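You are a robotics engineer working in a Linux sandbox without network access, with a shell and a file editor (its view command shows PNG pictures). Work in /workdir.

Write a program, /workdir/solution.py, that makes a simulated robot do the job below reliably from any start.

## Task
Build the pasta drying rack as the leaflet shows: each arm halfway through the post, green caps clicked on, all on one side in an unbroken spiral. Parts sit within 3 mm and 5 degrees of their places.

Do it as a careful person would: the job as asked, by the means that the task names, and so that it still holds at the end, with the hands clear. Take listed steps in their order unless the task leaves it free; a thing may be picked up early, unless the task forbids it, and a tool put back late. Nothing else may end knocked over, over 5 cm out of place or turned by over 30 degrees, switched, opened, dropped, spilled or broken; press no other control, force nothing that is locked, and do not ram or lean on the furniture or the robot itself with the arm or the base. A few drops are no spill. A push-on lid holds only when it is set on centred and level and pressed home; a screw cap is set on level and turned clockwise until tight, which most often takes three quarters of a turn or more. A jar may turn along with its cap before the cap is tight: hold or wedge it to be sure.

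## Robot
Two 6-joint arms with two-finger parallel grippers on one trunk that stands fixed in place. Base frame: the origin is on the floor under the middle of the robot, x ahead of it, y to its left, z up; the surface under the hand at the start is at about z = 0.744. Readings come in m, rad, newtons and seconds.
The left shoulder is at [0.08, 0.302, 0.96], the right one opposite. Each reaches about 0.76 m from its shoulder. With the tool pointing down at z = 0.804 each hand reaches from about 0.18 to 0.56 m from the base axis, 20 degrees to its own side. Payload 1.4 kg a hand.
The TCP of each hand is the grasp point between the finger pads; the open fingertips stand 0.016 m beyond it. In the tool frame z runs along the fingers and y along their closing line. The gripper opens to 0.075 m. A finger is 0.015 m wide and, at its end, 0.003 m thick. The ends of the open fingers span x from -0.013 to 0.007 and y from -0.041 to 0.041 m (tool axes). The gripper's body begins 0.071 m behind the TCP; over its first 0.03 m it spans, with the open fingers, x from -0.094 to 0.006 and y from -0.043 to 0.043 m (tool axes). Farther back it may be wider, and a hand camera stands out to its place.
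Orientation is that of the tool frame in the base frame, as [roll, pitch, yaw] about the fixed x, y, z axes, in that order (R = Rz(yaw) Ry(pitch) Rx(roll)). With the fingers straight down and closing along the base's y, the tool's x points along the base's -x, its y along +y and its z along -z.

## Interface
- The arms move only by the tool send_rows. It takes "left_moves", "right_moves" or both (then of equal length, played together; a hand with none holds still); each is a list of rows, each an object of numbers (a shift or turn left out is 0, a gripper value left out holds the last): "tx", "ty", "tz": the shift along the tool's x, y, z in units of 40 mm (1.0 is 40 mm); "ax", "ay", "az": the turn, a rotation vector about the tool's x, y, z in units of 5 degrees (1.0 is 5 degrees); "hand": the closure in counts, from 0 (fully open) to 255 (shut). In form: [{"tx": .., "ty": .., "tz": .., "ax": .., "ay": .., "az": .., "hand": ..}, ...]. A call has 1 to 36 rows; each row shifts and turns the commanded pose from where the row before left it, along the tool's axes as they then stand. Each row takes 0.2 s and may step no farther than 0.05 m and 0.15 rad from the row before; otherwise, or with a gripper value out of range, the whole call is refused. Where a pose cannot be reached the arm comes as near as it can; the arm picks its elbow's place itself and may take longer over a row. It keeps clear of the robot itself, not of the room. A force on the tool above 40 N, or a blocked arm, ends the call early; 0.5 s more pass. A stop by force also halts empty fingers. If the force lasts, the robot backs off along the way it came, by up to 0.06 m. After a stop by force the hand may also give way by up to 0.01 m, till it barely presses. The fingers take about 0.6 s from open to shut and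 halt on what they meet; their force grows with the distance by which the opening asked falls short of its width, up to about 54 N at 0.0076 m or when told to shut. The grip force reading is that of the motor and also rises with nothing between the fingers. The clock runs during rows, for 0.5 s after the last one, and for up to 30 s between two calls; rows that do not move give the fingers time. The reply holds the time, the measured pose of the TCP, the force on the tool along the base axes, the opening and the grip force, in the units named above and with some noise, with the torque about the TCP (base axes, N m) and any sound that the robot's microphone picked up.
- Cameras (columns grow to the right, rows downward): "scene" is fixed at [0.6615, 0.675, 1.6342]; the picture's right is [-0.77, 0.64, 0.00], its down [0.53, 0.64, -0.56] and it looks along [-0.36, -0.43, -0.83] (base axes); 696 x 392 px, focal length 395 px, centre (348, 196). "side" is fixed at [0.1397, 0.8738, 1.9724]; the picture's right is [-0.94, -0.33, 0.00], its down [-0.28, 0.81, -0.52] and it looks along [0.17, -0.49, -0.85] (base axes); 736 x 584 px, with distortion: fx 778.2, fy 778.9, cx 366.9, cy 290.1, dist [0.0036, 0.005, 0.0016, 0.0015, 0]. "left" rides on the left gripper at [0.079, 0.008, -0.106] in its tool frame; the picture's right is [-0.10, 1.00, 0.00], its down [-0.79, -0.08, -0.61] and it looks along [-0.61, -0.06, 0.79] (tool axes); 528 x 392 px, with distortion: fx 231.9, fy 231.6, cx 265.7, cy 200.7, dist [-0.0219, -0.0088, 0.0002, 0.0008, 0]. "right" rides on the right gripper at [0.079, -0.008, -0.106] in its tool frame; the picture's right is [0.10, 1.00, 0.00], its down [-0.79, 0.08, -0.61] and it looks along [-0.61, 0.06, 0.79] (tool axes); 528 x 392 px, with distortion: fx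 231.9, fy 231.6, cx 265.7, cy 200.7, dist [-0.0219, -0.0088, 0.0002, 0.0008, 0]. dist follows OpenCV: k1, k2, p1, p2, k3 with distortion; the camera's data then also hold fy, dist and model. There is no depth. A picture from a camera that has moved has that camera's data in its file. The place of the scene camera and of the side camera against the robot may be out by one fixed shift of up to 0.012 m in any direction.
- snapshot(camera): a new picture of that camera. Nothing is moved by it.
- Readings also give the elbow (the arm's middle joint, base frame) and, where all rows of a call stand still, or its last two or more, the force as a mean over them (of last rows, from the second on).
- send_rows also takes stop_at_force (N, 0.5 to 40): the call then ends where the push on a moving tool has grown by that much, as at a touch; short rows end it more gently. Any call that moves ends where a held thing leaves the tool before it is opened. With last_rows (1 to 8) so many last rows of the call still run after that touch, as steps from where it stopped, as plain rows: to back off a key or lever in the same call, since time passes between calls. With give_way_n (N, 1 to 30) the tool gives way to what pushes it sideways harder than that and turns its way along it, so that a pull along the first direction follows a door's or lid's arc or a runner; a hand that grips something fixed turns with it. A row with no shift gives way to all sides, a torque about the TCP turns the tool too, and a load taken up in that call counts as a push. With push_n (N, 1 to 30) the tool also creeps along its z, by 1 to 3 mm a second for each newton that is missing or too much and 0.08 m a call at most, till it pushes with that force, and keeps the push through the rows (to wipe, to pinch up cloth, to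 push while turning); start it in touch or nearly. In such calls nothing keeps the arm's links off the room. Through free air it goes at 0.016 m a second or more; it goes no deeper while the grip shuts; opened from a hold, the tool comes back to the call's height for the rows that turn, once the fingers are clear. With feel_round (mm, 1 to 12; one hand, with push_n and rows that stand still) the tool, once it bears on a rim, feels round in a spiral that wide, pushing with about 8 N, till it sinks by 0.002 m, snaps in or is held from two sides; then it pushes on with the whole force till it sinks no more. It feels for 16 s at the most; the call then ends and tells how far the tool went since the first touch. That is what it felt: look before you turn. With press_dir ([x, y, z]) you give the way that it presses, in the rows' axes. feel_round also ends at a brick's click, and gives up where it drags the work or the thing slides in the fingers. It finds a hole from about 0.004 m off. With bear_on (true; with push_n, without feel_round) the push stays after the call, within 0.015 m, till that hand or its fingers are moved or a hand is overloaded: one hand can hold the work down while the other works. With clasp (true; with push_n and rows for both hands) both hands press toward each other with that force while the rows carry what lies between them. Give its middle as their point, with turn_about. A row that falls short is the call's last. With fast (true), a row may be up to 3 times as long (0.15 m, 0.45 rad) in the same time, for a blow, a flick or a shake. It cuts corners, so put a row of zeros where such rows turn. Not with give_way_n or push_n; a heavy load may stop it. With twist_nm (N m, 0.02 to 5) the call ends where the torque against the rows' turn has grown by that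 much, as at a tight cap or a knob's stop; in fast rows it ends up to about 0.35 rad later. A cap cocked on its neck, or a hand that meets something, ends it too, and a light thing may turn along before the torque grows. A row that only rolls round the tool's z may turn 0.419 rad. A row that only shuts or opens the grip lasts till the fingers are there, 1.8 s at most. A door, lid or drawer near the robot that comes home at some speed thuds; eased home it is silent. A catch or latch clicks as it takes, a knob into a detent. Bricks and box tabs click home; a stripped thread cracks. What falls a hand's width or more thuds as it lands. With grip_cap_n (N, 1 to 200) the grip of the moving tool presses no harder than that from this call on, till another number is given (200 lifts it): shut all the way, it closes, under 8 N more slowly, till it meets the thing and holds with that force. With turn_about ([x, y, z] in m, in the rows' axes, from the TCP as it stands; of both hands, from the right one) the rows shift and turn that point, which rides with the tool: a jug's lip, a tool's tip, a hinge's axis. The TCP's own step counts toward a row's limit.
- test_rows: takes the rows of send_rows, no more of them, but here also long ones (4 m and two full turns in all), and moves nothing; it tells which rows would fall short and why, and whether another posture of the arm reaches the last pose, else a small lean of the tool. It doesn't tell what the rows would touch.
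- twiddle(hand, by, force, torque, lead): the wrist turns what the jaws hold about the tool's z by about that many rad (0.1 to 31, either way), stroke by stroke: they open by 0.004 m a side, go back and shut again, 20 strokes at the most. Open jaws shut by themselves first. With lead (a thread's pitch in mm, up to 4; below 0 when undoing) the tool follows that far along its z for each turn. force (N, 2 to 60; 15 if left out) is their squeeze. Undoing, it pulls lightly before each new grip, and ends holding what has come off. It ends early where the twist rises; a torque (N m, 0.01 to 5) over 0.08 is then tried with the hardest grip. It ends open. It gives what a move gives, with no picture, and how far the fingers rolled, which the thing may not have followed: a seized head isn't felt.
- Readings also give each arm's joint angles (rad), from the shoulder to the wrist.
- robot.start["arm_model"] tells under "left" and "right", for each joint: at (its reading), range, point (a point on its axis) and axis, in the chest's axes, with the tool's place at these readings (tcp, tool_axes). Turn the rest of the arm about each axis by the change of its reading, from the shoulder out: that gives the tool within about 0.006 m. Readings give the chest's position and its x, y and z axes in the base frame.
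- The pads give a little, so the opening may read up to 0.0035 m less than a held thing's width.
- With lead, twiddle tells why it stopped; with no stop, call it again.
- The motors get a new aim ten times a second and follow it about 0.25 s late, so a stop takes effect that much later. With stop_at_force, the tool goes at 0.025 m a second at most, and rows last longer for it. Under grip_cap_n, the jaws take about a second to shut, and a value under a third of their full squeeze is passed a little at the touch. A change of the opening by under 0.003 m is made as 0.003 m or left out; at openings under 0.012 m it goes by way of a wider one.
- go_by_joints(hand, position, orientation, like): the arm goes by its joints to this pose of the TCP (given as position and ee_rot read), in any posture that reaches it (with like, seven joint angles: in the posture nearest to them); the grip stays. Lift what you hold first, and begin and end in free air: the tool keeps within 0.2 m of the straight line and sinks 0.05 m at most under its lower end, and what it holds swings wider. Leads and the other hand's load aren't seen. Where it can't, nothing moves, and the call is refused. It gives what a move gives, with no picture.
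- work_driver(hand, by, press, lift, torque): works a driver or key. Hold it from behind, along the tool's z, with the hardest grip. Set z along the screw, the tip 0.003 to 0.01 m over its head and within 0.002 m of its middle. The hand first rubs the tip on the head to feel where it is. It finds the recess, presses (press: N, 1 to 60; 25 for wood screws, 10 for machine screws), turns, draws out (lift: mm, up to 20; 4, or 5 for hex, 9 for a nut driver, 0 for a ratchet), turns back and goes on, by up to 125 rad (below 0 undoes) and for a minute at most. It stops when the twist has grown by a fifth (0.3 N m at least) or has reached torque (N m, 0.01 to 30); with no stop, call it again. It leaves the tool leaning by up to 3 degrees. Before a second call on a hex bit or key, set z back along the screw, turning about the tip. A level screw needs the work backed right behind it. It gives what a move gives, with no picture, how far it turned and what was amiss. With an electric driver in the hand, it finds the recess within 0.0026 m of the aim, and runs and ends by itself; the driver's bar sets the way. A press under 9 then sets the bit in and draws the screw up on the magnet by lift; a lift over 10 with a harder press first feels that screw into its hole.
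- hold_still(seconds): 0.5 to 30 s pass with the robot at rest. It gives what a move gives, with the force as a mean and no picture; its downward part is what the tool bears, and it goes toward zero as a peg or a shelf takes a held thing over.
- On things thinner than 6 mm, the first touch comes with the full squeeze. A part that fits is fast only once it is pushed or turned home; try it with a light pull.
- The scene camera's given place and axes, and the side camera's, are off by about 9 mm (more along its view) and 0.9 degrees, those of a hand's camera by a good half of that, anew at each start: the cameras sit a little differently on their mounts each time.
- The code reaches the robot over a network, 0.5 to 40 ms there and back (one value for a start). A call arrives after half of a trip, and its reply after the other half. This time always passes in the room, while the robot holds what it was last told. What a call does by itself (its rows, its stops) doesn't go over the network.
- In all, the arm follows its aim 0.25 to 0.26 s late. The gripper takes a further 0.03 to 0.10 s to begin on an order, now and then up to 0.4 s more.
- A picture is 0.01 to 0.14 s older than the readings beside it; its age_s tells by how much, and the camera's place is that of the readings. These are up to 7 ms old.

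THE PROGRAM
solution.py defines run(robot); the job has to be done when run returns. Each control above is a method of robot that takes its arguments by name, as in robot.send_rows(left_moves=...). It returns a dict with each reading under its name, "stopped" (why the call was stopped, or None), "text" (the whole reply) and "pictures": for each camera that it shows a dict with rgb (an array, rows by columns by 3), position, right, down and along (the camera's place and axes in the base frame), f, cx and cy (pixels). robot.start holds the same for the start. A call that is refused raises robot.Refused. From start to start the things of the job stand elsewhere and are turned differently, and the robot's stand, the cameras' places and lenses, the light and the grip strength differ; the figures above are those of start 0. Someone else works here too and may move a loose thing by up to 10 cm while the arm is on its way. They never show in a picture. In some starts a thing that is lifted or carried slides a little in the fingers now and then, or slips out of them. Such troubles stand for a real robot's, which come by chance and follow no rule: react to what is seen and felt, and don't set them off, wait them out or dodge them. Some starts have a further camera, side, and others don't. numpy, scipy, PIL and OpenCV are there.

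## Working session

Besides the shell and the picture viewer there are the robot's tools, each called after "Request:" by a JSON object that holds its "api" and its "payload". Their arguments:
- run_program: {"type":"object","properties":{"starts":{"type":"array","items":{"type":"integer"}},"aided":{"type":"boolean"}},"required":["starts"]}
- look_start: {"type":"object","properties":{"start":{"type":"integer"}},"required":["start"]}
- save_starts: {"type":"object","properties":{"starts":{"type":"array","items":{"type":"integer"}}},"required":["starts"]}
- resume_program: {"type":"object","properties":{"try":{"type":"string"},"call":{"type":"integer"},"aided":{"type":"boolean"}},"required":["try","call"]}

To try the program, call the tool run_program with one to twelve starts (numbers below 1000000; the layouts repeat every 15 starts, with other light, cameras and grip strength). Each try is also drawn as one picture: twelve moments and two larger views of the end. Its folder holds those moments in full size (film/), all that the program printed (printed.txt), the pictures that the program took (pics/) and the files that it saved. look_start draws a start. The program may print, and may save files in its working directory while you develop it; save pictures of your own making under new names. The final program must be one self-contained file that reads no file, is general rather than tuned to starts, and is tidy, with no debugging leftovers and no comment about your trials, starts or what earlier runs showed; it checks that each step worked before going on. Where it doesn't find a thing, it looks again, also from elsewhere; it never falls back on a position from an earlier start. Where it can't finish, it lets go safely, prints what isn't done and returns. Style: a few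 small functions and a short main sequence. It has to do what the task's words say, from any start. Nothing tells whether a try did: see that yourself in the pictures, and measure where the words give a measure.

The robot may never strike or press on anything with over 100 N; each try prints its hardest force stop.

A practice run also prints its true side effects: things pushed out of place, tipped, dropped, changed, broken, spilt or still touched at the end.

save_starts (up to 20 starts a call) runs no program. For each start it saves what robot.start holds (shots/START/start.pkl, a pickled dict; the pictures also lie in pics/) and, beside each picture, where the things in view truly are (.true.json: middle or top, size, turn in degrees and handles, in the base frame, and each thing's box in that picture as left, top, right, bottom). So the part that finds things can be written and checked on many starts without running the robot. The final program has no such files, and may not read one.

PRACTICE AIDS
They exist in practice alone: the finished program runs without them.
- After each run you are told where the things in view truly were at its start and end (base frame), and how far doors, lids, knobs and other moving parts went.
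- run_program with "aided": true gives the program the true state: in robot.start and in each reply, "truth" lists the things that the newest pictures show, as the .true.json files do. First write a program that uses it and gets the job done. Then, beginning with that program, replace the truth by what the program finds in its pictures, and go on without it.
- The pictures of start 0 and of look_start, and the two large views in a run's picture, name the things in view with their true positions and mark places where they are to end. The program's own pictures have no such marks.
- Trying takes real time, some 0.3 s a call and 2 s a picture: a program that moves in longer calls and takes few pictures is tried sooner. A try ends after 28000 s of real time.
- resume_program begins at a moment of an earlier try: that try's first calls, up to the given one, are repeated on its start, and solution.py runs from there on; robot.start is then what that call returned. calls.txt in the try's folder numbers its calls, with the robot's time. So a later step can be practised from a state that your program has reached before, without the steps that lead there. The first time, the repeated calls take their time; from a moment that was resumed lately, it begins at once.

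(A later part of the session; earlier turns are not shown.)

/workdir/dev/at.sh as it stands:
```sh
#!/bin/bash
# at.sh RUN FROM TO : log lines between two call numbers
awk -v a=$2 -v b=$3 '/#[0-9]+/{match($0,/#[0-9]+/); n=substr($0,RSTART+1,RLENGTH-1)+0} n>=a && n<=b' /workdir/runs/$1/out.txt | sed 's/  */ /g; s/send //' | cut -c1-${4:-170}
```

View /workdir/tmp/a.png

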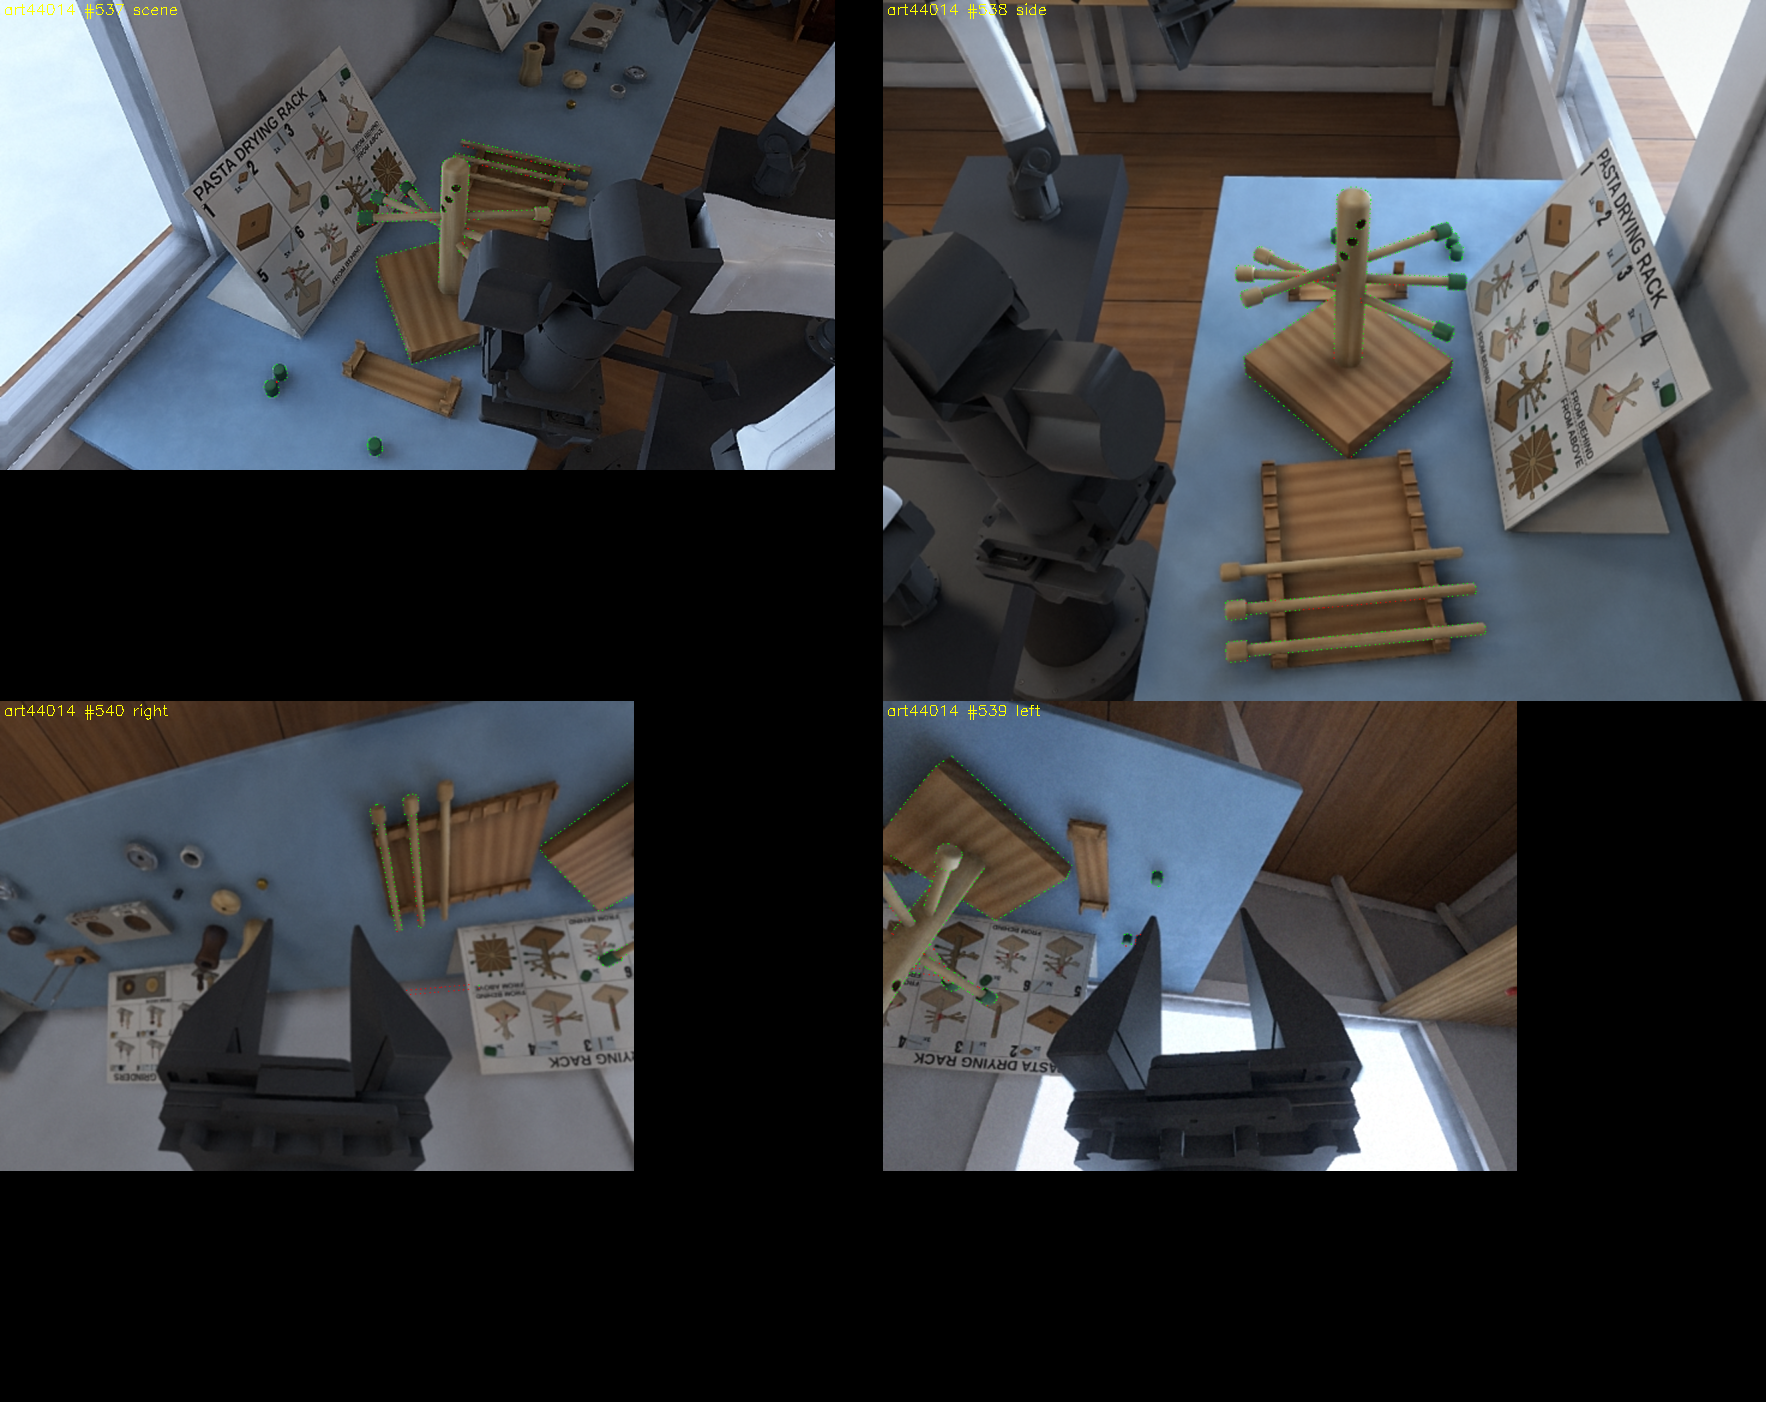

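```bash
cd /workdir && cat src/e_find.py
```

```text
# ---------------------------------------------------------------- finding things on the table

CELL = 0.005
GRID = np.dstack(np.meshgrid(np.arange(0, 1, CELL), np.arange(-0.8, 0.85, CELL), indexing="ij"))
NOWHERE = pose([-50, 0, 0])


def distance_to(mask):
    return cv2.distanceTransform(np.uint8(~mask), cv2.DIST_L2, 5) * CELL


def grown(mask, metres):
    return distance_to(mask) <= metres


def cells(points):
    index = np.rint((points[..., :2] - GRID[0, 0]) / CELL).astype(int)
    return tuple(np.clip(index, 0, np.array(GRID.shape[:2]) - 1).T)


def footprint(bodies, corner=GRID[0, 0], size=GRID.shape[:2]):
    """The cells that these bodies cover, seen from above."""
    mask = np.zeros(size, np.uint8)
    for shape, T in bodies:
        for solid in shape.solids:
            points = (apply(T, solid.corners)[:, :2] - corner)[:, ::-1] / CELL
            cv2.fillConvexPoly(mask, cv2.convexHull(np.int32(np.rint(points * 8))), 1, shift=3)
    return mask > 0


def hull(mask):
    return cv2.fillConvexPoly(np.uint8(mask), cv2.convexHull(cv2.findNonZero(np.uint8(mask))), 1) > 0 if mask.any() else mask


def from_above(world, picture, image, height):
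    """A map of a picture laid onto the cells at some height over the table, and the cells that show no known thing."""
    points = np.dstack([GRID, np.full(GRID.shape[:2], world["table"][2, 3] + height)]).reshape(-1, 3)
    eye, pixels = world[picture.camera][:3, 3], picture.project(apply(inv(world[picture.camera]), points))
    seen = picture.holds(pixels) & (unit(eye - points)[:, 2] > 0.5)
    seen[seen] = ~world.hidden(eye, points[seen]) & ~world.hidden(eye, 2 * points[seen] - eye, (POST, ARM, CAP))
    seen = seen.reshape(GRID.shape[:2])
    return (sample(image, pixels.reshape(GRID.shape)).T * seen.T).T, seen


def peaks(scores, turns):
    """The two best places, from a map of scores for each turn."""
    turn, score, spots = np.argmax(scores, axis=0), np.max(scores, axis=0), []
    while score.max() > 0 and len(spots) < 2:
        cell = np.unravel_index(score.argmax(), score.shape)
        spots.append(pose([*GRID[cell], 0], turns[turn[cell]] * Z))
        score[norm(GRID - GRID[cell], axis=2) < 0.04] = 0
    return spots


def mean_under(values, mask):
    return cv2.filter2D(values, -1, mask / mask.sum(), borderType=cv2.BORDER_CONSTANT)


def likely_spots(materials, seen, bodies, turns):
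    """The places where the footprint of these bodies shows in its material, with bare table round it."""
    materials = materials * grown(hull(~grown(materials[..., BLUE] < 0.7, 0.011)), 0.03)[..., None]
    half = int(max(norm(apply(T, shape.points)[:, :2], axis=1).max() for shape, T in bodies) / CELL) + 9
    scores = []
    for turn in turns:
        inner = footprint([(shape, pose(turn=turn * Z) @ T) for shape, T in bodies], -half * CELL, (2 * half + 1,) * 2)
        filled = mean_under(materials[..., bodies[-1][0].material] + np.float32(0.3) * ~seen, inner)
        bare = mean_under(materials[..., BLUE] + np.float32(0.4) * ~seen, grown(inner, 0.036) & ~grown(inner, 0.016))
        scores.append((filled + 0.6 * bare) * (filled > 0.6) * (bare > 0.3))
    return peaks(scores, turns)


# A guess at where a thing is consists of a spot on the table, the thing's stance there and the doubt about the spot.
HALF_TURN, LYING = np.arange(0, 180, 4) * DEG, pose(turn=np.pi / 2 * Y)
STANDING, ON_ITS_SIDE = pose(CAP_HALF * MM * Z), pose(CAP_RADIUS * MM * Z) @ LYING


def all_round(stance, count):
    return [pose(turn=2 * np.pi * i / count * Z) @ stance for i in range(count)]


def lying(shape, height, roll):
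    return all_round(pose(height * MM * Z) @ LYING @ pose(-shape.centre, roll * DEG * Z), 2)


def level_guesses(stances, world, picture, name):
    """Guesses at a large thing that rests level in one of these stances, with bare table round it."""
    bodies = [(shape, stances[0] @ inv(world[name]) @ T) for shape, T in world.bodies(name).values()]
    low = [(shape, T) for shape, T in bodies if apply(T, shape.centre)[2] < 0.06]
    view = from_above(world, picture, picture.material, np.mean([apply(T, shape.centre)[2] for shape, T in low]))
    return itertools.product(likely_spots(*view, low, HALF_TURN), stances, [spread((12, 12, 0), 4 * Z)])


def cap_guesses(stances, world, picture, name):
    """Guesses at a cap in one of these stances, on the table or on the base."""
    floor = BASE_THICK * MM * footprint([(BASE, world["base"])])
    materials, seen = from_above(world, picture, picture.material, floor + CAP_HALF * MM)
    materials[..., BLUE] += materials[..., WOOD] * grown(footprint(world.bodies("table").values()), 0.02)
    spots = likely_spots(materials, seen, [(world.frames[name].shape, STANDING)], [0])
    return [(raised(spot, floor[cells(spot[:3, 3])]), stance, spread((12, 12, 0), 20 * Z * (stance is not STANDING)))
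            for spot in spots for stance in stances]


def rod_guesses(world, picture, name):
    """Guesses at a rod that may lie across other things: streaks of wood that are paler than what is beside them."""
    shape, paleness = world.frames[name].shape, picture.light[..., 1] * picture.material[..., WOOD]
    radius, rolls = (POST_RADIUS, (0, 90)) if name == "post" else (ARM_RADIUS, (0,))
    index = (GRID - GRID[0, 0])[..., ::-1] / CELL
    for height in radius + np.array([2, 20, 38]):
        view, scores = from_above(world, picture, paleness, height * MM)[0], []
        for turn in HALF_TURN:
            across = np.array([np.cos(turn), -np.sin(turn)]) * (radius + 5) * MM / CELL
            streak = 1 - (np.maximum(sample(view, index + across), sample(view, index - across)) + 0.02) / (view + 0.02)
            line = footprint([(ARM, pose(turn=turn * Z) @ LYING)], -30 * CELL, (61, 61))
            scores.append(mean_under(streak.clip(0, 0.3), line) - 0.04)
        yield from itertools.product(peaks(scores, HALF_TURN), [T for roll in rolls for T in lying(shape, height, roll)],
                                     [spread((20, 6, 7), (0, 3, 3))])


def find(world, picture, name, guesses, needed):
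    """Looks all over a picture for a thing; guesses is the function that tells where it may be."""
    cleared, parts, best = world.copy(), world.parts(name), None
    cleared.put(name, "table", NOWHERE)
    taken = footprint(body for other, body in cleared.bodies("table").items()
                      if body[0] is world.frames[name].shape and not world.rides_on(other, "post"))
    for spot, stance, doubt in guesses(cleared, picture, name):
        trial = cleared.copy()
        share = try_guess(trial, picture, name, spot, stance, doubt)
        LOG('   find', name, spot[:2, 3], round(share, 2))  # DEV
        if share > needed and taken[footprint(trial.bodies(name).values())].mean() < 0.4:
            best, needed = (trial, spot, doubt), share
    if best is None:
        return False
    (trial, spot, doubt), settled = best, world.copy()
    settled.put(name, "table", trial.frames[name].local)
    settled.loosen(name, doubt * [8, 8, 1, 1, 1, 8], about=settled["table"] @ spot)
    as_seen = settled[picture.camera] @ inv(trial[picture.camera]) @ trial[name]
    settled.constrain(name, picture.camera, as_seen, spread(8, 4), as_seen)
    if max(fit(settled, picture, parts, breadths=(0.5, 0.2)).values(), default=0) <= 0.6:
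        return False
    world.become(settled)
    return True


def try_guess(world, picture, name, spot, stance, doubt):
    """Puts a thing where a guess has it and fits it to a picture; tells how well it shows."""
    world.put(name, "table", spot @ stance)
    world.loosen(name, doubt, about=world["table"] @ spot)
    return shown(world, picture, world.parts(name), fit(world, picture, world.parts(name)))


def shown(world, picture, parts, shares):
    """How well some parts fit a picture, going by their shares, by how much of them is in view and by their marks."""
    return np.mean([shares.get(part, 0) * min(1, 1.25 * in_view(world, picture, part)) + 0.1 * marks_shown(world, picture, part)
                    for part in parts])


def marks_shown(world, picture, name):
    """How clearly a part shows that it lies this way round, from -1 to 1."""
    if name in CAPS:
        return cap_end_shown(world, picture, name)
    if name == "post":
        return np.clip(1.5 * max(holes_shown(world, picture, roll) for roll in range(0, 180, 10)), -1, 1)
    return (thick_end(world, picture, name, -129) - thick_end(world, picture, name, 121)) / 2 if name in ARMS else 0


def cap_end_shown(world, picture, cap):
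    """How clearly the end of a cap that faces the camera is dark, if it is the mouth, or even, if it is not."""
    to_camera = inv(world[picture.camera]) @ world[cap]
    facing, ring = -unit(to_camera[:3, 3]) @ to_camera[:3, 2], np.array([T[:3, 0] for T in all_round(pose(), 12)])
    pixels = [picture.project(apply(to_camera, (radius * ring + np.sign(facing) * CAP_HALF * Z) * MM)) for radius in (2.5, 8)]
    middle, rim = np.median(sample(picture.light, np.array(pixels))[..., 1], axis=1)
    return facing * np.clip((middle / (rim + 1e-3) - 0.78) / 0.2, -1, 1)


def thick_end(world, picture, arm, along):
    """How clearly an arm shows a head so far along it, from -1 to 1."""
    camera, centres = world[picture.camera], apply(world[arm], np.outer([along, 0.83 * along], MM * Z))
    sight = unit(camera[:3, 3] - centres[0])
    points = centres[:, None] + np.outer(np.arange(-14, 15) * MM, unit(np.cross(world[arm][:3, 2], sight)))
    pixels = picture.project(apply(inv(camera), points.reshape(-1, 3)))
    if not picture.holds(pixels).all() or world.hidden(camera[:3, 3], centres + 0.02 * sight).any():
        return 0
    end, shaft = sample(picture.material, pixels.reshape(2, -1, 2))[..., WOOD].sum(1)
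    return np.clip((end - shaft) / 3.5 - 1, -1, 1) * (5 < shaft < 20)


def in_view(world, picture, name):
    """The share of a thing's outline that lies in the picture and is not covered by other things."""
    camera, others = world[picture.camera], world.copy()
    others.put(name, None, NOWHERE)
    points = apply(world[name], world.frames[name].shape.outline(apply(inv(world[name]), camera[:3, 3]))[::4, 0])
    return np.mean(picture.holds(picture.project(apply(inv(camera), points))) & ~others.hidden(camera[:3, 3], points))


class Terrain:
    """Where the table is bare, and how high unknown things may stand where it is not."""

    def __init__(self):
        self.bare = np.zeros(GRID.shape[:2], bool)
        self.inland = self.height = np.zeros(GRID.shape[:2])

    def add(self, world, picture):
        blue = from_above(world, picture, picture.material, 0)[0][..., BLUE] > 0.5
        self.bare |= grown(~grown(~blue, 0.006), 0.006)
        self.bare |= grown(footprint(world.bodies("table").values()), 0.015)
        _, patches, stats, _ = cv2.connectedComponentsWithStats(np.uint8(self.bare))
        table = hull(patches == 1 + stats[1:, cv2.CC_STAT_AREA].argmax())
        self.inland = distance_to(~table)
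        unknown = grown(distance_to(self.bare | ~np.maximum.accumulate(table, axis=0)) > 0.011, 0.009)
        height = leaning_back(unknown, table)
        self.height = np.maximum(*(cv2.dilate(height - less, cv2.getStructuringElement(cv2.MORPH_ELLIPSE, (size, size)))
                                   for less, size in ((0, 7), (0.035, 13))))


def leaning_back(unknown, table):
    """The heights of things on these cells, if they lean away from the table's near edge as the leaflet does."""
    distance = norm(GRID, axis=2)
    inward = unit(GRID[table & (distance < distance[table].min() + 0.03)].mean(0))
    ahead = [unknown[cells(GRID - way * inward)].T for way in np.arange(0, 0.145, CELL)]
    return 1.9 * CELL * np.logical_and.accumulate(ahead).sum(0)
```

```bash
cd /workdir && cat src/c_vision.py
```

```text
# ---------------------------------------------------------------- pictures

GAMMA = 1.5
OPPONENT = np.array([[0.3, 0.6, 0.1], [0.7, 0, -0.7], [-0.7, 1.4, -0.7]]).T
DIRECTIONS = 12


def sample(image, pixels):
    return cv2.remap(image, pixels.astype(np.float32), None, cv2.INTER_LINEAR, borderMode=cv2.BORDER_REPLICATE)


def hues(rgb):
    """Brightness, red against blue, and green against both."""
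    r, g, b = np.moveaxis(rgb, 2, 0)
    level = (r + g + b) / 3 + 10
    return level, (r - b) / level, (g - (r + b) / 2) / level


def colour_cast(data):
    """How much too warm a camera's colours are, going by the blue of the table."""
    warmth = hues(cv2.blur(np.asarray(data["rgb"], np.float32), (7, 7)))[1]
    return float(np.clip(np.percentile(warmth, 3) + 0.31, -0.15, 0.1))


class Picture:
    """One camera picture, with its lens and the colour maps that the search for edges uses."""

    def __init__(self, camera, data, cast=0.0):
        self.camera = camera + " camera"
        axes = Rotation.from_matrix(np.array([data["right"], data["down"], data["along"]]).T)
        self.given_pose = pose(data["position"], axes.as_rotvec())
        self.focal = np.array([data["f"], data.get("fy", data["f"])])
        self.centre = np.array([data["cx"], data["cy"]]) - 0.5
        self.distortion = data.get("dist", np.zeros(5))
        self.rgb = np.asarray(data["rgb"], np.float32)
        self.size = np.array(self.rgb.shape[1::-1])
        self.light = cv2.GaussianBlur((self.rgb / 255) ** GAMMA, (0, 0), 0.7)
        level, warmth, green = hues(cv2.GaussianBlur(self.rgb, (0, 0), 0.8))
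        self.material = np.dstack([(warmth - cast - 0.06) / 0.18, (green - np.maximum(warmth / 2 - 0.03, 0.045)) / 0.1,
                                   (140 - level) / 50, np.minimum(cast - warmth - 0.09, 0.16 - green) / 0.1]).clip(0, 1)

    def project(self, points):
        """Pixels of points given in the camera's axes; those outside its cone land far away."""
        k1, k2, p1, p2, k3 = self.distortion
        x, y = points[:, :2].T / np.maximum(points[:, 2], 1e-4)
        r2 = x * x + y * y
        gain = 1 + r2 * (k1 + r2 * (k2 + r2 * k3))
        lens = np.c_[x * gain + 2 * p1 * x * y + p2 * (r2 + 2 * x * x),
                     y * gain + p1 * (r2 + 2 * y * y) + 2 * p2 * x * y]
        return np.where((r2 < 2.9)[:, None], lens * self.focal + self.centre, -1e3)

    def holds(self, pixels, border=4):
        return ((pixels > border) & (pixels < self.size - 1 - border)).all(1)

    def edge_distance(self):
        """Quarter pixels to the nearest edge, and to the nearest change of material, by material and direction."""
        colours = cv2.GaussianBlur(self.rgb, (0, 0), 0.9) @ OPPONENT
        dx, dy = (cv2.Sobel(colours, -1, i, 1 - i).astype(np.int16) for i in (1, 0))
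        rows, columns = np.nonzero(cv2.Canny(dx, dy, 20, 36, L2gradient=True)[3:-3, 3:-3]) + np.array(3)
        slopes = np.dstack([dx[rows, columns], dy[rows, columns]]).astype(float)
        normals = unit(slopes[np.arange(len(rows)), norm(slopes, axis=2).argmax(1)])
        normals, rows, columns = np.vstack([normals, -normals]), np.tile(rows, 2), np.tile(columns, 2)
        right, down = np.rint(2.2 * normals.T).astype(int)
        inner, outer = self.material[rows - down, columns - right], self.material[rows + down, columns + right]
        maps = np.ones((2, BLUE, DIRECTIONS, *self.size[::-1]), np.uint8)
        for direction in range(DIRECTIONS):
            facing = np.abs(wrap(heading(normals.T) - direction * 2 * np.pi / DIRECTIONS)) < 27 * DEG
            for change, material in np.ndindex(2, BLUE):
                chosen = facing & (inner[:, material] - change * outer[:, material] > 0.4)
                plane = maps[change, material, direction]
                plane[rows[chosen], columns[chosen]] = 0
                plane[:] = np.minimum(cv2.distanceTransform(plane, cv2.DIST_L2, 3), 63) * 4
        return maps

    def edge_profiles(self, outline, steps):
        """The picture's slope at these steps across each outline point, and how like the thing's border it is."""
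        along = outline.normals[:, None, ::-1] * [1.2, -1.2]

        def across(image, shift):
            at = outline.pixels[:, None] + outline.normals[:, None] * (steps + shift)[:, None]
            return sum(sample(image, at + side * along) for side in (-1, 0, 1)) / 3

        outer, inner = across(self.light, 0.75), across(self.light, -0.75)
        slope = norm((outer - inner) @ OPPONENT, axis=2)
        contrast = 255 * norm((outer ** (1 / GAMMA) - inner ** (1 / GAMMA)) @ OPPONENT, axis=2)
        peak = slope >= cv2.dilate(slope, np.ones((1, 5)))
        peak[:, [0, -1]] = False
        inside, outside = (across(self.material, shift)[np.arange(len(slope)), :, outline.materials]
                           for shift in (-2, 2))
        return slope, peak * inside * (1 - 0.3 * outside) * np.clip((contrast - 3.5) / (contrast + 6), 0, 1)


# ---------------------------------------------------------------- where everything is

def spread(shift, turn):
    """Six standard deviations from a shift in mm and a turn in degrees (one or three of each)."""
    return np.r_[np.ones(3) * shift * MM, np.ones(3) * turn * DEG]


def twists(T):
    """The 6 x 6 matrix that carries (shift, turn) from the axes of T to those of its parent."""
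    R, M = T[:3, :3], np.zeros((6, 6))
    x, y, z = T[:3, 3]
    M[:3, :3] = M[3:, 3:] = R
    M[:3, 3:] = np.array([[0, -z, y], [z, 0, -x], [-y, x, 0]]) @ R
    return M


class Frame:
    def __init__(self, index):
        self.slot = slice(6 * index, 6 * index + 6)
        self.parent = self.shape = self.seat = None
        self.reading = self.local = np.eye(4)


class World:
    """A tree of frames (joints, cameras, parts) whose errors one Kalman filter estimates together."""

    SIZE = 6 * 46

    def __init__(self):
        self.frames, self.known = {}, {}
        self.error, self.covariance = np.zeros(self.SIZE), np.zeros((self.SIZE, self.SIZE))

    def copy(self):
        other = World()
        other.frames = {name: copy.copy(frame) for name, frame in self.frames.items()}
        other.covariance = self.covariance.copy()
        return other

    def become(self, other):
        self.frames, self.covariance, self.known = other.frames, other.covariance, {}

    def put(self, name, parent, local, doubt=np.zeros(6), shape=None):
        """Creates a frame, or places it anew and forgets what was known of it."""
        frame = self.frames.setdefault(name, Frame(len(self.frames)))
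        frame.parent, frame.local, frame.shape, frame.seat = parent, local, shape or frame.shape, None
        self.covariance[frame.slot] = self.covariance[:, frame.slot] = 0
        self.loosen(name, doubt)

    def relabel(self, name, change):
        """Moves a frame by a change in its own axes, keeping what is known of its errors."""
        frame, carry = self.frames[name], twists(inv(change))
        self.covariance[frame.slot] = carry @ self.covariance[frame.slot]
        self.covariance[:, frame.slot] = self.covariance[:, frame.slot] @ carry.T
        frame.local, self.known = frame.local @ change, {}

    def loosen(self, name, doubt, about=None):
        """Allows for an unknown motion of a frame, along and round the axes of the pose about."""
        slot = self.frames[name].slot
        motion = np.diag(doubt) if about is None else twists(inv(self[name]) @ about) * doubt
        self.covariance[slot, slot] += motion @ motion.T
        self.known = {}

    def attach(self, name, parent):
        """Lets a frame ride on another parent from now on, keeping what is known of its pose."""
        frame, (T, moves), (carrier, carrier_moves) = self.frames[name], self.locate(name), self.locate(parent)
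        change = np.eye(self.SIZE)
        change[frame.slot] = twists(inv(T)) @ (moves - carrier_moves)
        self.covariance = change @ self.covariance @ change.T
        frame.parent, frame.local, self.known = parent, inv(carrier) @ T, {}

    def seat(self, name, parent, local, play):
        """Takes in that a part has come to rest on another, within some play of this pose."""
        self.attach(name, parent)
        self.frames[name].seat = parent, local, play
        self.constrain(name, parent, self[parent] @ local, 1.5 * play, self[parent] @ local)

    def unsettle(self, names, amount):
        """Allows for these things having moved by about so many mm, along with all that they jostle."""
        shaken = {carrier for name in names for carrier in self.carriers(name)}
        for name in sorted(shaken.union(self.on("post") if "post" in shaken else [])):
            parent, seat = self.frames[name].parent, self.frames[name].seat
            if parent in HANDS:
                slid = min(amount, self.frames[name].shape.radius / 4 / MM)
                doubt = slid * spread((1, 0.1, 1), 0.1) + amount * spread(0, 0.7 * Y)
                self.loosen(name, doubt, about=self[parent] @ pose(PINCH))
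            elif seat:
                self.loosen(name, np.minimum(amount * spread(1, 0.4), seat[2]))
                self.seat(name, *seat)
            else:
                self.loosen(name, amount * spread((1, 1, 0), 0.4 * Z), about=pose(self[name][:3, 3]))

    def carriers(self, name):
        """A thing and those that it rests on, down to the table or a hand."""
        return [] if name in (*HANDS, "table") else [name] + self.carriers(self.frames[name].parent)

    def on(self, parent):
        return [name for name in self.parts() if self.frames[name].parent == parent]

    def read(self, name, reading):
        self.frames[name].reading, self.known = reading, {}

    def locate(self, name):
        """A frame's pose, and its twist for a change of each number of the state."""
        if name is None:
            return np.eye(4), np.zeros((6, self.SIZE))
        if name not in self.known:
            frame = self.frames[name]
            T, moves = self.locate(frame.parent)
            T, moves = T @ frame.reading @ frame.local @ pose(*self.error[frame.slot].reshape(2, 3)), moves.copy()
            moves[:, frame.slot] = twists(T)
            self.known[name] = T, moves
        return self.known[name]

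    def __getitem__(self, name):
        return self.locate(name)[0]

    def doubt(self, name):
        return np.sqrt(self.covariance.diagonal()[self.frames[name].slot].clip(0))

    def rides_on(self, name, carrier):
        return name == carrier or name is not None and self.rides_on(self.frames[name].parent, carrier)

    def bodies(self, carrier=None):
        return {name: (frame.shape, self[name]) for name, frame in self.frames.items()
                if frame.shape and self.rides_on(name, carrier)}

    def parts(self, carrier=None):
        return [name for name, (shape, _) in self.bodies(carrier).items() if shape.material in (WOOD, GREEN)]

    def assume(self, error):
        self.error, self.known = error, {}

    def solve(self, jacobian, misfit):
        """State error and covariance after measurements that are scaled to unit noise."""
        used = np.flatnonzero(np.abs(jacobian).sum(0) * self.covariance.diagonal() > 0)
        J, P = jacobian[:, used], self.covariance[:, used]
        gain = P @ inv(np.eye(len(used)) + J.T @ J @ P[used])
        return gain @ (J.T @ misfit), self.covariance - gain @ (J.T @ J) @ P.T

    def commit(self, error, covariance):
        for frame in self.frames.values():
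            frame.local = frame.local @ pose(*error[frame.slot].reshape(2, 3))
        self.covariance = (covariance + covariance.T) / 2
        self.assume(np.zeros(self.SIZE))

    def constrain(self, name, other, wanted, doubt, about):
        """Takes in that a frame has the wanted pose against another, within doubt along the axes of about."""
        (T, moves), other_moves = self.locate(name), self.locate(other)[1]
        jacobian = twists(inv(about)) @ (moves - other_moves)
        self.commit(*self.solve(jacobian / doubt[:, None], offset(about, wanted @ inv(T) @ about) / doubt))

    def hidden(self, eye, points, shapes=None):
        """Which of the points something (of one of these shapes) covers, seen from eye."""
        covered, rays = np.zeros(len(points), bool), unit(points - eye)
        for shape, T in self.bodies().values():
            if shapes and shape not in shapes:
                continue
            towards = apply(T, shape.centre) - eye
            near = ~covered & (towards @ towards - np.maximum(rays @ towards, 0) ** 2 < shape.radius**2)
            if near.any():
                local = apply(inv(T), np.vstack([eye, points[near]]))
                covered[near] = np.any([s.hides(local[0], local[1:]) for s in shape.solids], axis=0)
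        return covered


# ---------------------------------------------------------------- fitting outlines to pictures

class Outline:
    """The visible outline of some things in a picture, and how it moves with the world's state."""

    def __init__(self, world, picture, names):
        camera, camera_moves = world.locate(picture.camera)
        eye, to_camera = camera[:3, 3], inv(camera)
        edges = [self.edges_in_view(world.frames[name].shape, world[name], picture, camera) for name in names]
        owners = np.repeat(np.arange(len(names)), [len(e) for e in edges])
        points, first, second = np.vstack(edges).transpose(1, 0, 2)
        facing = np.sum(first * (eye - points), axis=1, keepdims=True) > 0
        front, back = np.where(facing, first, second), np.where(facing, second, first)
        along = np.cross(front, back)
        out = unit(np.cross(along, points - eye))
        out *= np.sign(np.sum(out * np.cross(along, front), axis=1, keepdims=True))
        pixels = picture.project(apply(to_camera, points))
        slope = np.stack([picture.project(apply(to_camera, points + 1e-5 * axis)) - pixels
                          for axis in (X, Y, Z)], axis=2) / 1e-5
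        normals = unit(np.einsum("nij,nj->ni", slope, along)[:, ::-1] * [1, -1])
        scale = np.einsum("ni,nij,nj->n", normals, slope, out)[:, None]
        lifted = points + (unit(eye - points) + front) * 0.0003
        beside = 2 * out / np.maximum(np.abs(scale), 1)
        beside += front * np.maximum(-np.sum(beside * front, axis=1, keepdims=True), 0)
        materials = np.array([world.frames[name].shape.material for name in names])[owners]
        beyond = eye + 2 * unit(lifted + beside - eye)
        seen = ~world.hidden(eye, np.vstack([lifted, lifted + beside])).reshape(2, -1).any(0)
        seen[materials == BLACK] &= ~world.hidden(eye, beyond[materials == BLACK], FINGERS.values())
        self.owners, self.pixels, self.normals = owners[seen], pixels[seen], (normals * np.sign(scale))[seen]
        self.materials = materials[seen]
        glossy_end = np.sum(front * np.array([world[name][:3, 2] for name in names])[owners], axis=1)[seen] > 0.5
        wood_behind = world.hidden(eye, beyond[seen], (POST, ARM))
        self.faint = (self.materials == WOOD) & wood_behind | (self.materials == GREEN) & glossy_end
        slope = np.dstack([slope, np.cross(points[:, None], slope)])[seen]
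        self.motion = np.vstack([slope[self.owners == i] @ (world.locate(name)[1] - camera_moves)
                                 for i, name in enumerate(names)])
        self.points, self.out, self.scale = points[seen], out[seen], np.abs(scale[seen, 0])  # DEV

    @staticmethod
    def edges_in_view(shape, T, picture, camera):
        edges = shape.outline(apply(inv(T), camera[:3, 3])) @ T[:3, :3].T
        edges[:, 0] += T[:3, 3]
        pixels = picture.project(apply(inv(camera), edges[:, 0]))
        keep = np.unique(np.round(pixels / 4) @ [1, 1000], return_index=True)[1]
        return edges[keep[picture.holds(pixels[keep])]]


def search(world, picture, outline, breadth):
    """Moves the estimate to where the outline lies best on edges, by narrowing random trials."""
    random, weights = np.random.default_rng(0), np.bincount(outline.owners)[outline.owners] ** -0.5
    rows = random.choice(len(weights), min(len(weights), 250), replace=False, p=weights / weights.sum())
    motion = outline.motion[rows].reshape(-1, world.SIZE)
    used = np.flatnonzero(np.abs(motion).sum(0) * world.covariance.diagonal() > 0)
    values, vectors = np.linalg.eigh(world.covariance[np.ix_(used, used)])
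    root = world.covariance[:, used] @ vectors[:, values > 1e-12] / np.sqrt(values[values > 1e-12])
    values, modes = np.linalg.eigh((motion @ root).T @ (motion @ root) / len(rows))
    reach = np.percentile(norm(motion @ root, axis=1), 90) * breadth
    if reach < 0.7 or values.max() <= 0.04:
        return
    basis, sizes = root @ modes[:, values > 0.04], np.sqrt(values[values > 0.04])
    effect = (motion @ basis).T
    here = np.linalg.lstsq(effect.T, motion @ world.error, rcond=None)[0]
    directions = np.rint(heading(outline.normals[rows].T) * DIRECTIONS / 2 / np.pi).astype(int) % DIRECTIONS
    trials = random.normal(size=(2000, len(sizes))) * breadth
    for blur in np.geomspace(max(reach / 2.5, 1.6), 1.1, 8):
        pixels = outline.pixels[rows] + (trials @ effect).reshape(len(trials), -1, 2)
        x, y = np.clip(np.rint(pixels), 0, picture.size - 1).astype(int).transpose(2, 0, 1)
        nearness = np.exp(-0.5 * (np.arange(256) / 4 / blur) ** 2)
        edge, border = nearness[picture.edge_distance[:, outline.materials[rows], directions, y, x]].mean(2)
        best = trials[np.argsort(0.002 * np.sum((trials + here) ** 2, axis=1) - 0.6 * edge - 0.4 * border)[:25]]
        step = np.minimum(1.2 * blur / sizes / np.sqrt(len(sizes)), 0.6)
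        trials = np.vstack([best, np.repeat(best, 16, axis=0) + random.normal(size=(400, len(sizes))) * step])
    world.assume(world.error + basis @ best[0])


def refine(world, picture, outline):
    """One Gauss-Newton step toward the nearest edges; gives the covariance and each point's miss."""
    steps = np.arange(-4, 4.1, 0.5)
    slope, strength = picture.edge_profiles(outline, steps)
    rows, best = np.arange(len(strength)), np.argmax(strength * np.exp(-steps**2 / 12), axis=1)
    before, at, after = (slope[rows, np.clip(best + i, 0, len(steps) - 1)] for i in (-1, 0, 1))
    miss = steps[best] + 0.25 * (after - before) / np.maximum(2 * at - before - after, 1e-4)
    miss = np.where(strength[rows, best] > 0.06, miss, 9)
    jacobian = np.einsum("ni,nij->nj", outline.normals, outline.motion)
    misfit = miss + jacobian @ world.error
    shared_bias = np.c_[0.3 * (outline.owners[:, None] == np.unique(outline.owners)), 0.15 * outline.normals]
    for tolerance in (4.0, 2.5, 1.8):
        weight = np.clip(1 - (miss / tolerance) ** 2, 0, 1) * strength[rows, best] / 0.7
        ways, sizes, _ = np.linalg.svd(shared_bias * weight[:, None], full_matrices=False)
        system = np.c_[jacobian, misfit] * weight[:, None]
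        system -= ways * (1 - 1 / np.hypot(1, sizes)) @ (ways.T @ system)
        error, covariance = world.solve(system[:, :-1], system[:, -1])
        miss = misfit - jacobian @ error
    world.assume(error)
    return covariance, miss


def fit(world, picture, names, needed=0.5, breadths=(1.2, 0.25)):
    """Fits things to a picture. Gives, for those in view, the share of the outline that lies on edges.

    Only things that reach the needed share change the estimate."""
    trial = world.copy()
    for breadth in (*breadths, None, None):
        outline = Outline(trial, picture, names)
        if len(outline.pixels) < 6:
            return {}
        if breadth:
            search(trial, picture, outline, breadth)
        else:
            covariance, miss = refine(trial, picture, outline)
    hits = np.abs(miss) < 1.2
    weights, points = np.where(outline.faint & ~hits, 0.25, 1), {name: outline.owners == i for i, name in enumerate(names)}
    shares = {name: np.average(hits[own], weights=weights[own]) for name, own in points.items() if own.sum() >= 6}
    good = [name for name in shares if shares[name] >= needed]
    TRACE(trial, picture, names, outline, miss, shares)  # DEV
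    if len(good) == len(shares) > 0:
        world.commit(trial.error, covariance)
    elif sum(points[name].sum() for name in good) > 0.35 * len(miss):
        shares.update(fit(world, picture, good, needed, breadths))
    else:
        shares = {name: min(share, 0.9 * needed) for name, share in shares.items()}
    return shares


def fit_nearby(world, picture, name):
    """Seeks a thing near its expected place: alone, and together with all that it is joined to."""
    for amount, sought in itertools.product((3, 9), (world.parts(world.carriers(name)[-1]), [name])):
        trial = world.copy()
        trial.unsettle([name], amount)
        if fit(trial, picture, sought, needed=0.6).get(name, 0) >= 0.6:
            world.become(trial)
            return True
    return False


def slid_to_fit(world, picture, name, amount):
    """How well a rod fits a picture when it may slide lengthwise by about so many mm, and the world in which it does."""
    trial = world.copy()
    trial.loosen(name, spread(amount * Z, 0))
    return min(fit(trial, picture, trial.parts(name)).values(), default=0), trial
def TRACE(*args): pass  # DEV
```

```bash
cd /workdir && d=runs/026_start46011; grep -nE 'STEP [0-5] |rake|best (move|put|take a cap)|SETBACK|forget' $d/out.txt | cut -c1-120 | head -60; cat dev/t27.py | head -20
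```

```text
1:STEP 0 look_around [] call 0 t 0 real 0
71:STEP 1 gather_caps [] call 21 t 32 real 63
72:  best move cap 5 (15, 0)
86:  best put down cap 5 (7, 0)
94:  best move cap 4 (15, 4)
98:SETBACK Setback('cap 4 has moved') ['gather_caps', 'pick', 'take_hold']
103:   forget cap 4
126:STEP 2 mount_post [] call 56 t 82 real 136
256:STEP 3 slide_rack [] call 148 t 202 real 371
278:STEP 4 mount_first_arm [] call 164 t 222 real 404
293:  best move cap 3 (15, 3)
308:  best put down cap 3 (7, 1)
325:SETBACK Setback('arm 0 has moved') ['mount_first_arm', 'mount_arm', 'fetch_far_caps', 'hand_over', 'take_hold']
414:STEP 5 mount_arm [0] call 263 t 380 real 665
640:  best take a cap (15, 0)
655:  best put on cap 0 (16, -1)
712:  best take a cap (15, 0)
723:  best put on cap 1 (16, 0)
864:SETBACK Setback('the left arm did not get where it was sent') ['mount_cap', 'press_cap', 'let_go', 'withdraw', 'glid
922:  best take a cap (15, 0)
935:  best put on cap 2 (16, -1)
1360:  best take a cap (15, 0)
1373:  best put on cap 5 (16, -1)
1430:  best take a cap (15, 1)
1441:  best put on cap 3 (16, -1)
1608:SETBACK NoWay('no way to take a cap') ['mount_cap', 'facing', '<lambda>', 'plan_cap', 'best_of']
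1617:SETBACK NoWay('no way to take a cap') ['mount_cap', 'facing', '<lambda>', 'plan_cap', 'best_of']
1639:SETBACK NoWay('no way to take a cap') ['mount_cap', 'facing', '<lambda>', 'plan_cap', 'best_of']
1653:SETBACK NoWay('no way to take a cap') ['mount_cap', 'facing', '<lambda>', 'plan_cap', 'best_of']
1668:SETBACK NoWay('no way to take a cap') ['mount_cap', 'facing', '<lambda>', 'plan_cap', 'best_of']
1682:SETBACK NoWay('no way to take a cap') ['mount_cap', 'facing', '<lambda>', 'plan_cap', 'best_of']
"""run the mock until NoWay, then show the terrain and the limiting constraints: t27.py START"""
from t17 import *
import collections
def plan_view(rig,f='../tmp/a.png'):
    w=rig.world; im=np.zeros((*GRID.shape[:2],3),np.uint8); im[rig.terrain.bare]=(120,70,30); im[...,2]=np.clip(rig.terrain.height*1500,0,255)
    if rig.spot is not None: im[racks_ground(rig),1]=110
    im[footprint(w.bodies('table').values())]=(255,255,255); im=cv2.resize(im[::-1,::-1],None,fx=3,fy=3,interpolation=0); cv2.imwrite(f,im); return im
if __name__=='__main__':
  patch(); ims=[]; fit0=sol.fit; m0=Space.merit; b0=sol.best_of; rec=[]
  def merit(sp,*P): rec.append((sp,P)); return m0(sp,*P)
  def bo(*a,**k): rec.clear(); return b0(*a,**k)
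  r0=sol.rake
  def rk(*a):
    try: r0(*a)
    except NoWay as e: raise Setback(str(e))
  sol.rake=rk; Space.merit=merit; sol.best_of=bo
  for s in eval(sys.argv[1]):
    sol.fit=fit0; rig=make(s); sol.fit=lambda *a,**k:0
    try:
        for step,*a in sol.STEPS[:int(sys.argv[2])]: step(rig,*a)
```

```bash
cd /workdir && bash dev/at.sh 026_start46011 38 56 140 | grep -v '^ #'; bash dev/at.sh 026_start46011 190 240 120 | grep -vE '^ #|settle'; sed -n 20,40p dev/t27.py; cat dev/t17.py
```

```text
 see#38 left b:100 p:98 c3:0 | b[1,2,-2]y-172t0 p[0,3,-2]y-84t90
 best move cap 4 (15, 4)
 see#41 left p:75 c4:0 | p[0,3,-2]y-84t90
SETBACK Setback('cap 4 has moved') ['gather_caps', 'pick', 'take_hold']
 see#45 scene b:97 p:98 c4:0 | b[0,1,-2]y-172t0 p[0,3,-2]y-84t90
 forget cap 4
 find cap 4 [0.8 0.3] 1.07
 find cap 4 [0.8 0.3] 1.07
 find cap 4 [0.8 0.3] 0.75
 find cap 4 [0.8 0.3] 0.95
 find cap 4 [0.8 0.3] 0.69
 find cap 4 [0.8 0.3] 1.0
 holes 0 1.2 1.2 -0.69
 see#46 side b:96 p:96 | b[0,2,-2]y-172t0 p[0,3,-2]y-84t90
 holes 0 1.2 1.2 -0.72
 see#47 left b:100 p:95 c4:33 | b[0,2,-2]y-172t0 p[0,3,-2]y-84t90
 holes 0 0.9 0.9 -0.56
 see#48 right b:97 | b[0,2,-2]y-172t0
 see#52 left b:41 p:74 c3:0 | b[0,2,-2]y-172t0 p[0,3,-2]y-84t90
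 stance cap 4 11 [ 99 83 86 95 49 46 53 58 64 36 95 101 83 75 70 83 67 31 19 67]
 see#55 left b:95 p:92 | b[2,2,-3]y-172t0 p[2,3,-3]y-84t90
 stance cap 4 11 [193 165 173 191 106 102 115 122 104 104 187 202 158 130 112 132 114 67 53 149]
STEP 2 mount_post [] call 56 t 82 real 136
 quarters [20. 20.]
 best take the post (12, 2)
 see#193 left b:69 | b[-1,0,0]y-173t0
 best hand over arm 0 (18, -5)
 see#196 right b:99 p:93 c4:47 a0:77 | b[-1,0,0]y-173t0 p[-2,0,1]y-83t0 a0[0,-1,-8]
 best take over arm 0 (16, -3)
 see#199 left b:100 p:97 a0:48 | b[-1,0,0]y-173t0 p[-2,-1,2]y-83t0 a0[-1,0,-7]
SETBACK Setback('arm 0 has moved') ['mount_first_arm', 'mount_arm', 'fetch_far_caps', 'hand_over', 'take_hold']
 see#204 scene b:100 a0:100 | b[-1,0,0]y-173t0 a0[-4,-3,1]
 see#205 side b:79 p:99 c4:48 a0:97 | b[-1,1,0]y-173t0 p[-1,-1,1]y-83t0 a0[-3,-3,1]
 holes 0 0.6 0.6 -0.37
 see#206 left b:100 p:100 | b[-1,0,0]y-173t0 p[-1,-1,1]y-83t0
 holes 0 0.6 0.6 -0.2
 see#207 right b:100 p:100 a0:91 | b[-1,0,0]y-173t0 p[-1,-1,1]y-83t0 a0[-1,-4,2]
 holes 0 0.0 0.0 0.0
ARM 0 113
 best hand over arm 0 (18, -5)
 see#209 right b:99 p:94 c4:46 a0:85 | b[-1,0,0]y-173t0 p[-2,0,2]y-83t0 a0[-3,0,1]
 best take over arm 0 (16, -3)
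 see#212 left b:100 p:97 a0:97 | b[-1,0,1]y-173t0 p[-2,-1,2]y-83t0 a0[-3,-1,2]
 see#214 left b:100 p:98 a0:98 | b[-1,0,1]y-173t0 p[-2,-1,2]y-83t0 a0[-3,0,2]
 best thread arm 0 (20, 0)
 best hand over arm 0 (18, -5)
 see#222 left b:100 p:94 a0:89 | b[-1,0,1]y-173t0 p[-2,-1,2]y-83t0 a0[-3,-1,4]
 best take over arm 0 (12, -4)
 see#225 right b:99 p:91 a0:73 | b[-1,0,1]y-173t0 p[-2,-1,2]y-83t0 a0[-3,2,1]
 see#227 right b:99 p:93 a0:78 | b[-1,0,1]y-173t0 p[-2,-1,2]y-83t0 a0[-3,2,1]
 best thread arm 0 (30, 4)
 see#234 right b:68 p:100 a0:77 | b[-1,0,1]y-173t0 p[-2,-1,2]y-83t0 a0[-5,2,0]
 see#236 left p:98 a0:98 | p[-3,0,2]y-83t0 a0[-2,0,1]
 see#239 left p:98 a0:95 | p[-3,0,2]y-83t0 a0[-2,0,1]
        for step,*a in sol.STEPS[:int(sys.argv[2])]: step(rig,*a)
    except Setback as e:
        print(s,e,len(rec)); c=collections.defaultdict(list)
        for sp,P in rec[::max(1,len(rec)//600)]:
            ys=[why(sp,T,1) for T in P]; y=next((y for y in ys if y[0]=='J'),None) or min(ys,key=lambda y:y[1]); c[y[0],y[2]].append(y[1])
        if 'clear way' in str(e) or 'no room' in str(e):
            tb=e.__traceback__
            while tb.tb_next: tb=tb.tb_next
            L=tb.tb_frame.f_locals; print(L['ends'],L['least'],[why(L['self'],L['self'].limb.poses(q)[-1],1) for q in np.linspace(*L['ends'],3)])
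        print([(c,(rig.world[c][:2,3]*1e3).round()) for c in awkward_caps(rig)])
        print({k:(len(v),max(v)) for k,v in c.items()})
    ims.append(plan_view(rig))
  cv2.imwrite('../tmp/a.png',np.hstack(ims))
from mock import *
np.set_printoptions(precision=3,suppress=True,linewidth=200)
def why(sp,T,full=0):
    l=sp.limb; q=l.angles(T)
    if leeway(q)<0.03: j=np.argmin(np.minimum(q-JOINT_MIN,JOINT_MAX-q)); return ('J',0,int(j)) if full else f'J{j}'
    *links,tool=l.poses(q); hand=[(s,tool@A) for s,A in sp.riders]; links=list(zip(LINKS,links)); arm=Group(hand+links[2:4]); P=np.vstack(arm.points)
    v=dict(g=(P[:,2]-sp.ground[cells(P)]).min(),t=arm.gap(sp.things,.04),r=arm.gap(sp.robot,.055)-.015,s=Group(hand).gap(Group(links[:2]),.055)-.015); k=min(v,key=v.get)
    if full and k in 'rt':
        G=sp.robot if k=='r' else sp.things; nm=lambda s:next((n for n,x in dict(vars(sol),f1=FINGERS[1],f2=FINGERS[-1],**{f'l{i}':x for i,x in enumerate(LINKS)}).items() if x is s))
        g={(nm(a[0]),nm(s),i):Group([a]).gap(Group([(s,inv(A))]),.06) for a in hand+links[2:4] for i,(s,A,_) in enumerate(G.bodies)}; return k,round(v[k]/MM),min(g,key=g.get)
    return (k,round(v[k]/MM),'') if full else f'{k}{v[k]/MM:.0f}'
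if __name__=='__main__':
  for s in (5,18,80):
    rig=make(s); w=rig.world; park(rig,*HANDS)
    if s==5: sp=rig.space(LEFT,width=POST_OPENING); print([why(sp,raised(w['post']@rod_grasp(a,95,-90,POST_PINCH),.008)) for a in(100,115,130,145,160)],[w[c][:2,3] for c in CAPS])
    else:
        sp=rig.space(RIGHT,width=OPENING)
        for a in ARMS[::5]: print(s,w[a][:3,3],w[a][:3,2],[why(sp,raised(w[a]@rod_grasp(-129,p,from_the_top(w[a])),.008)) for p in(40,55,70,85,100)])
```

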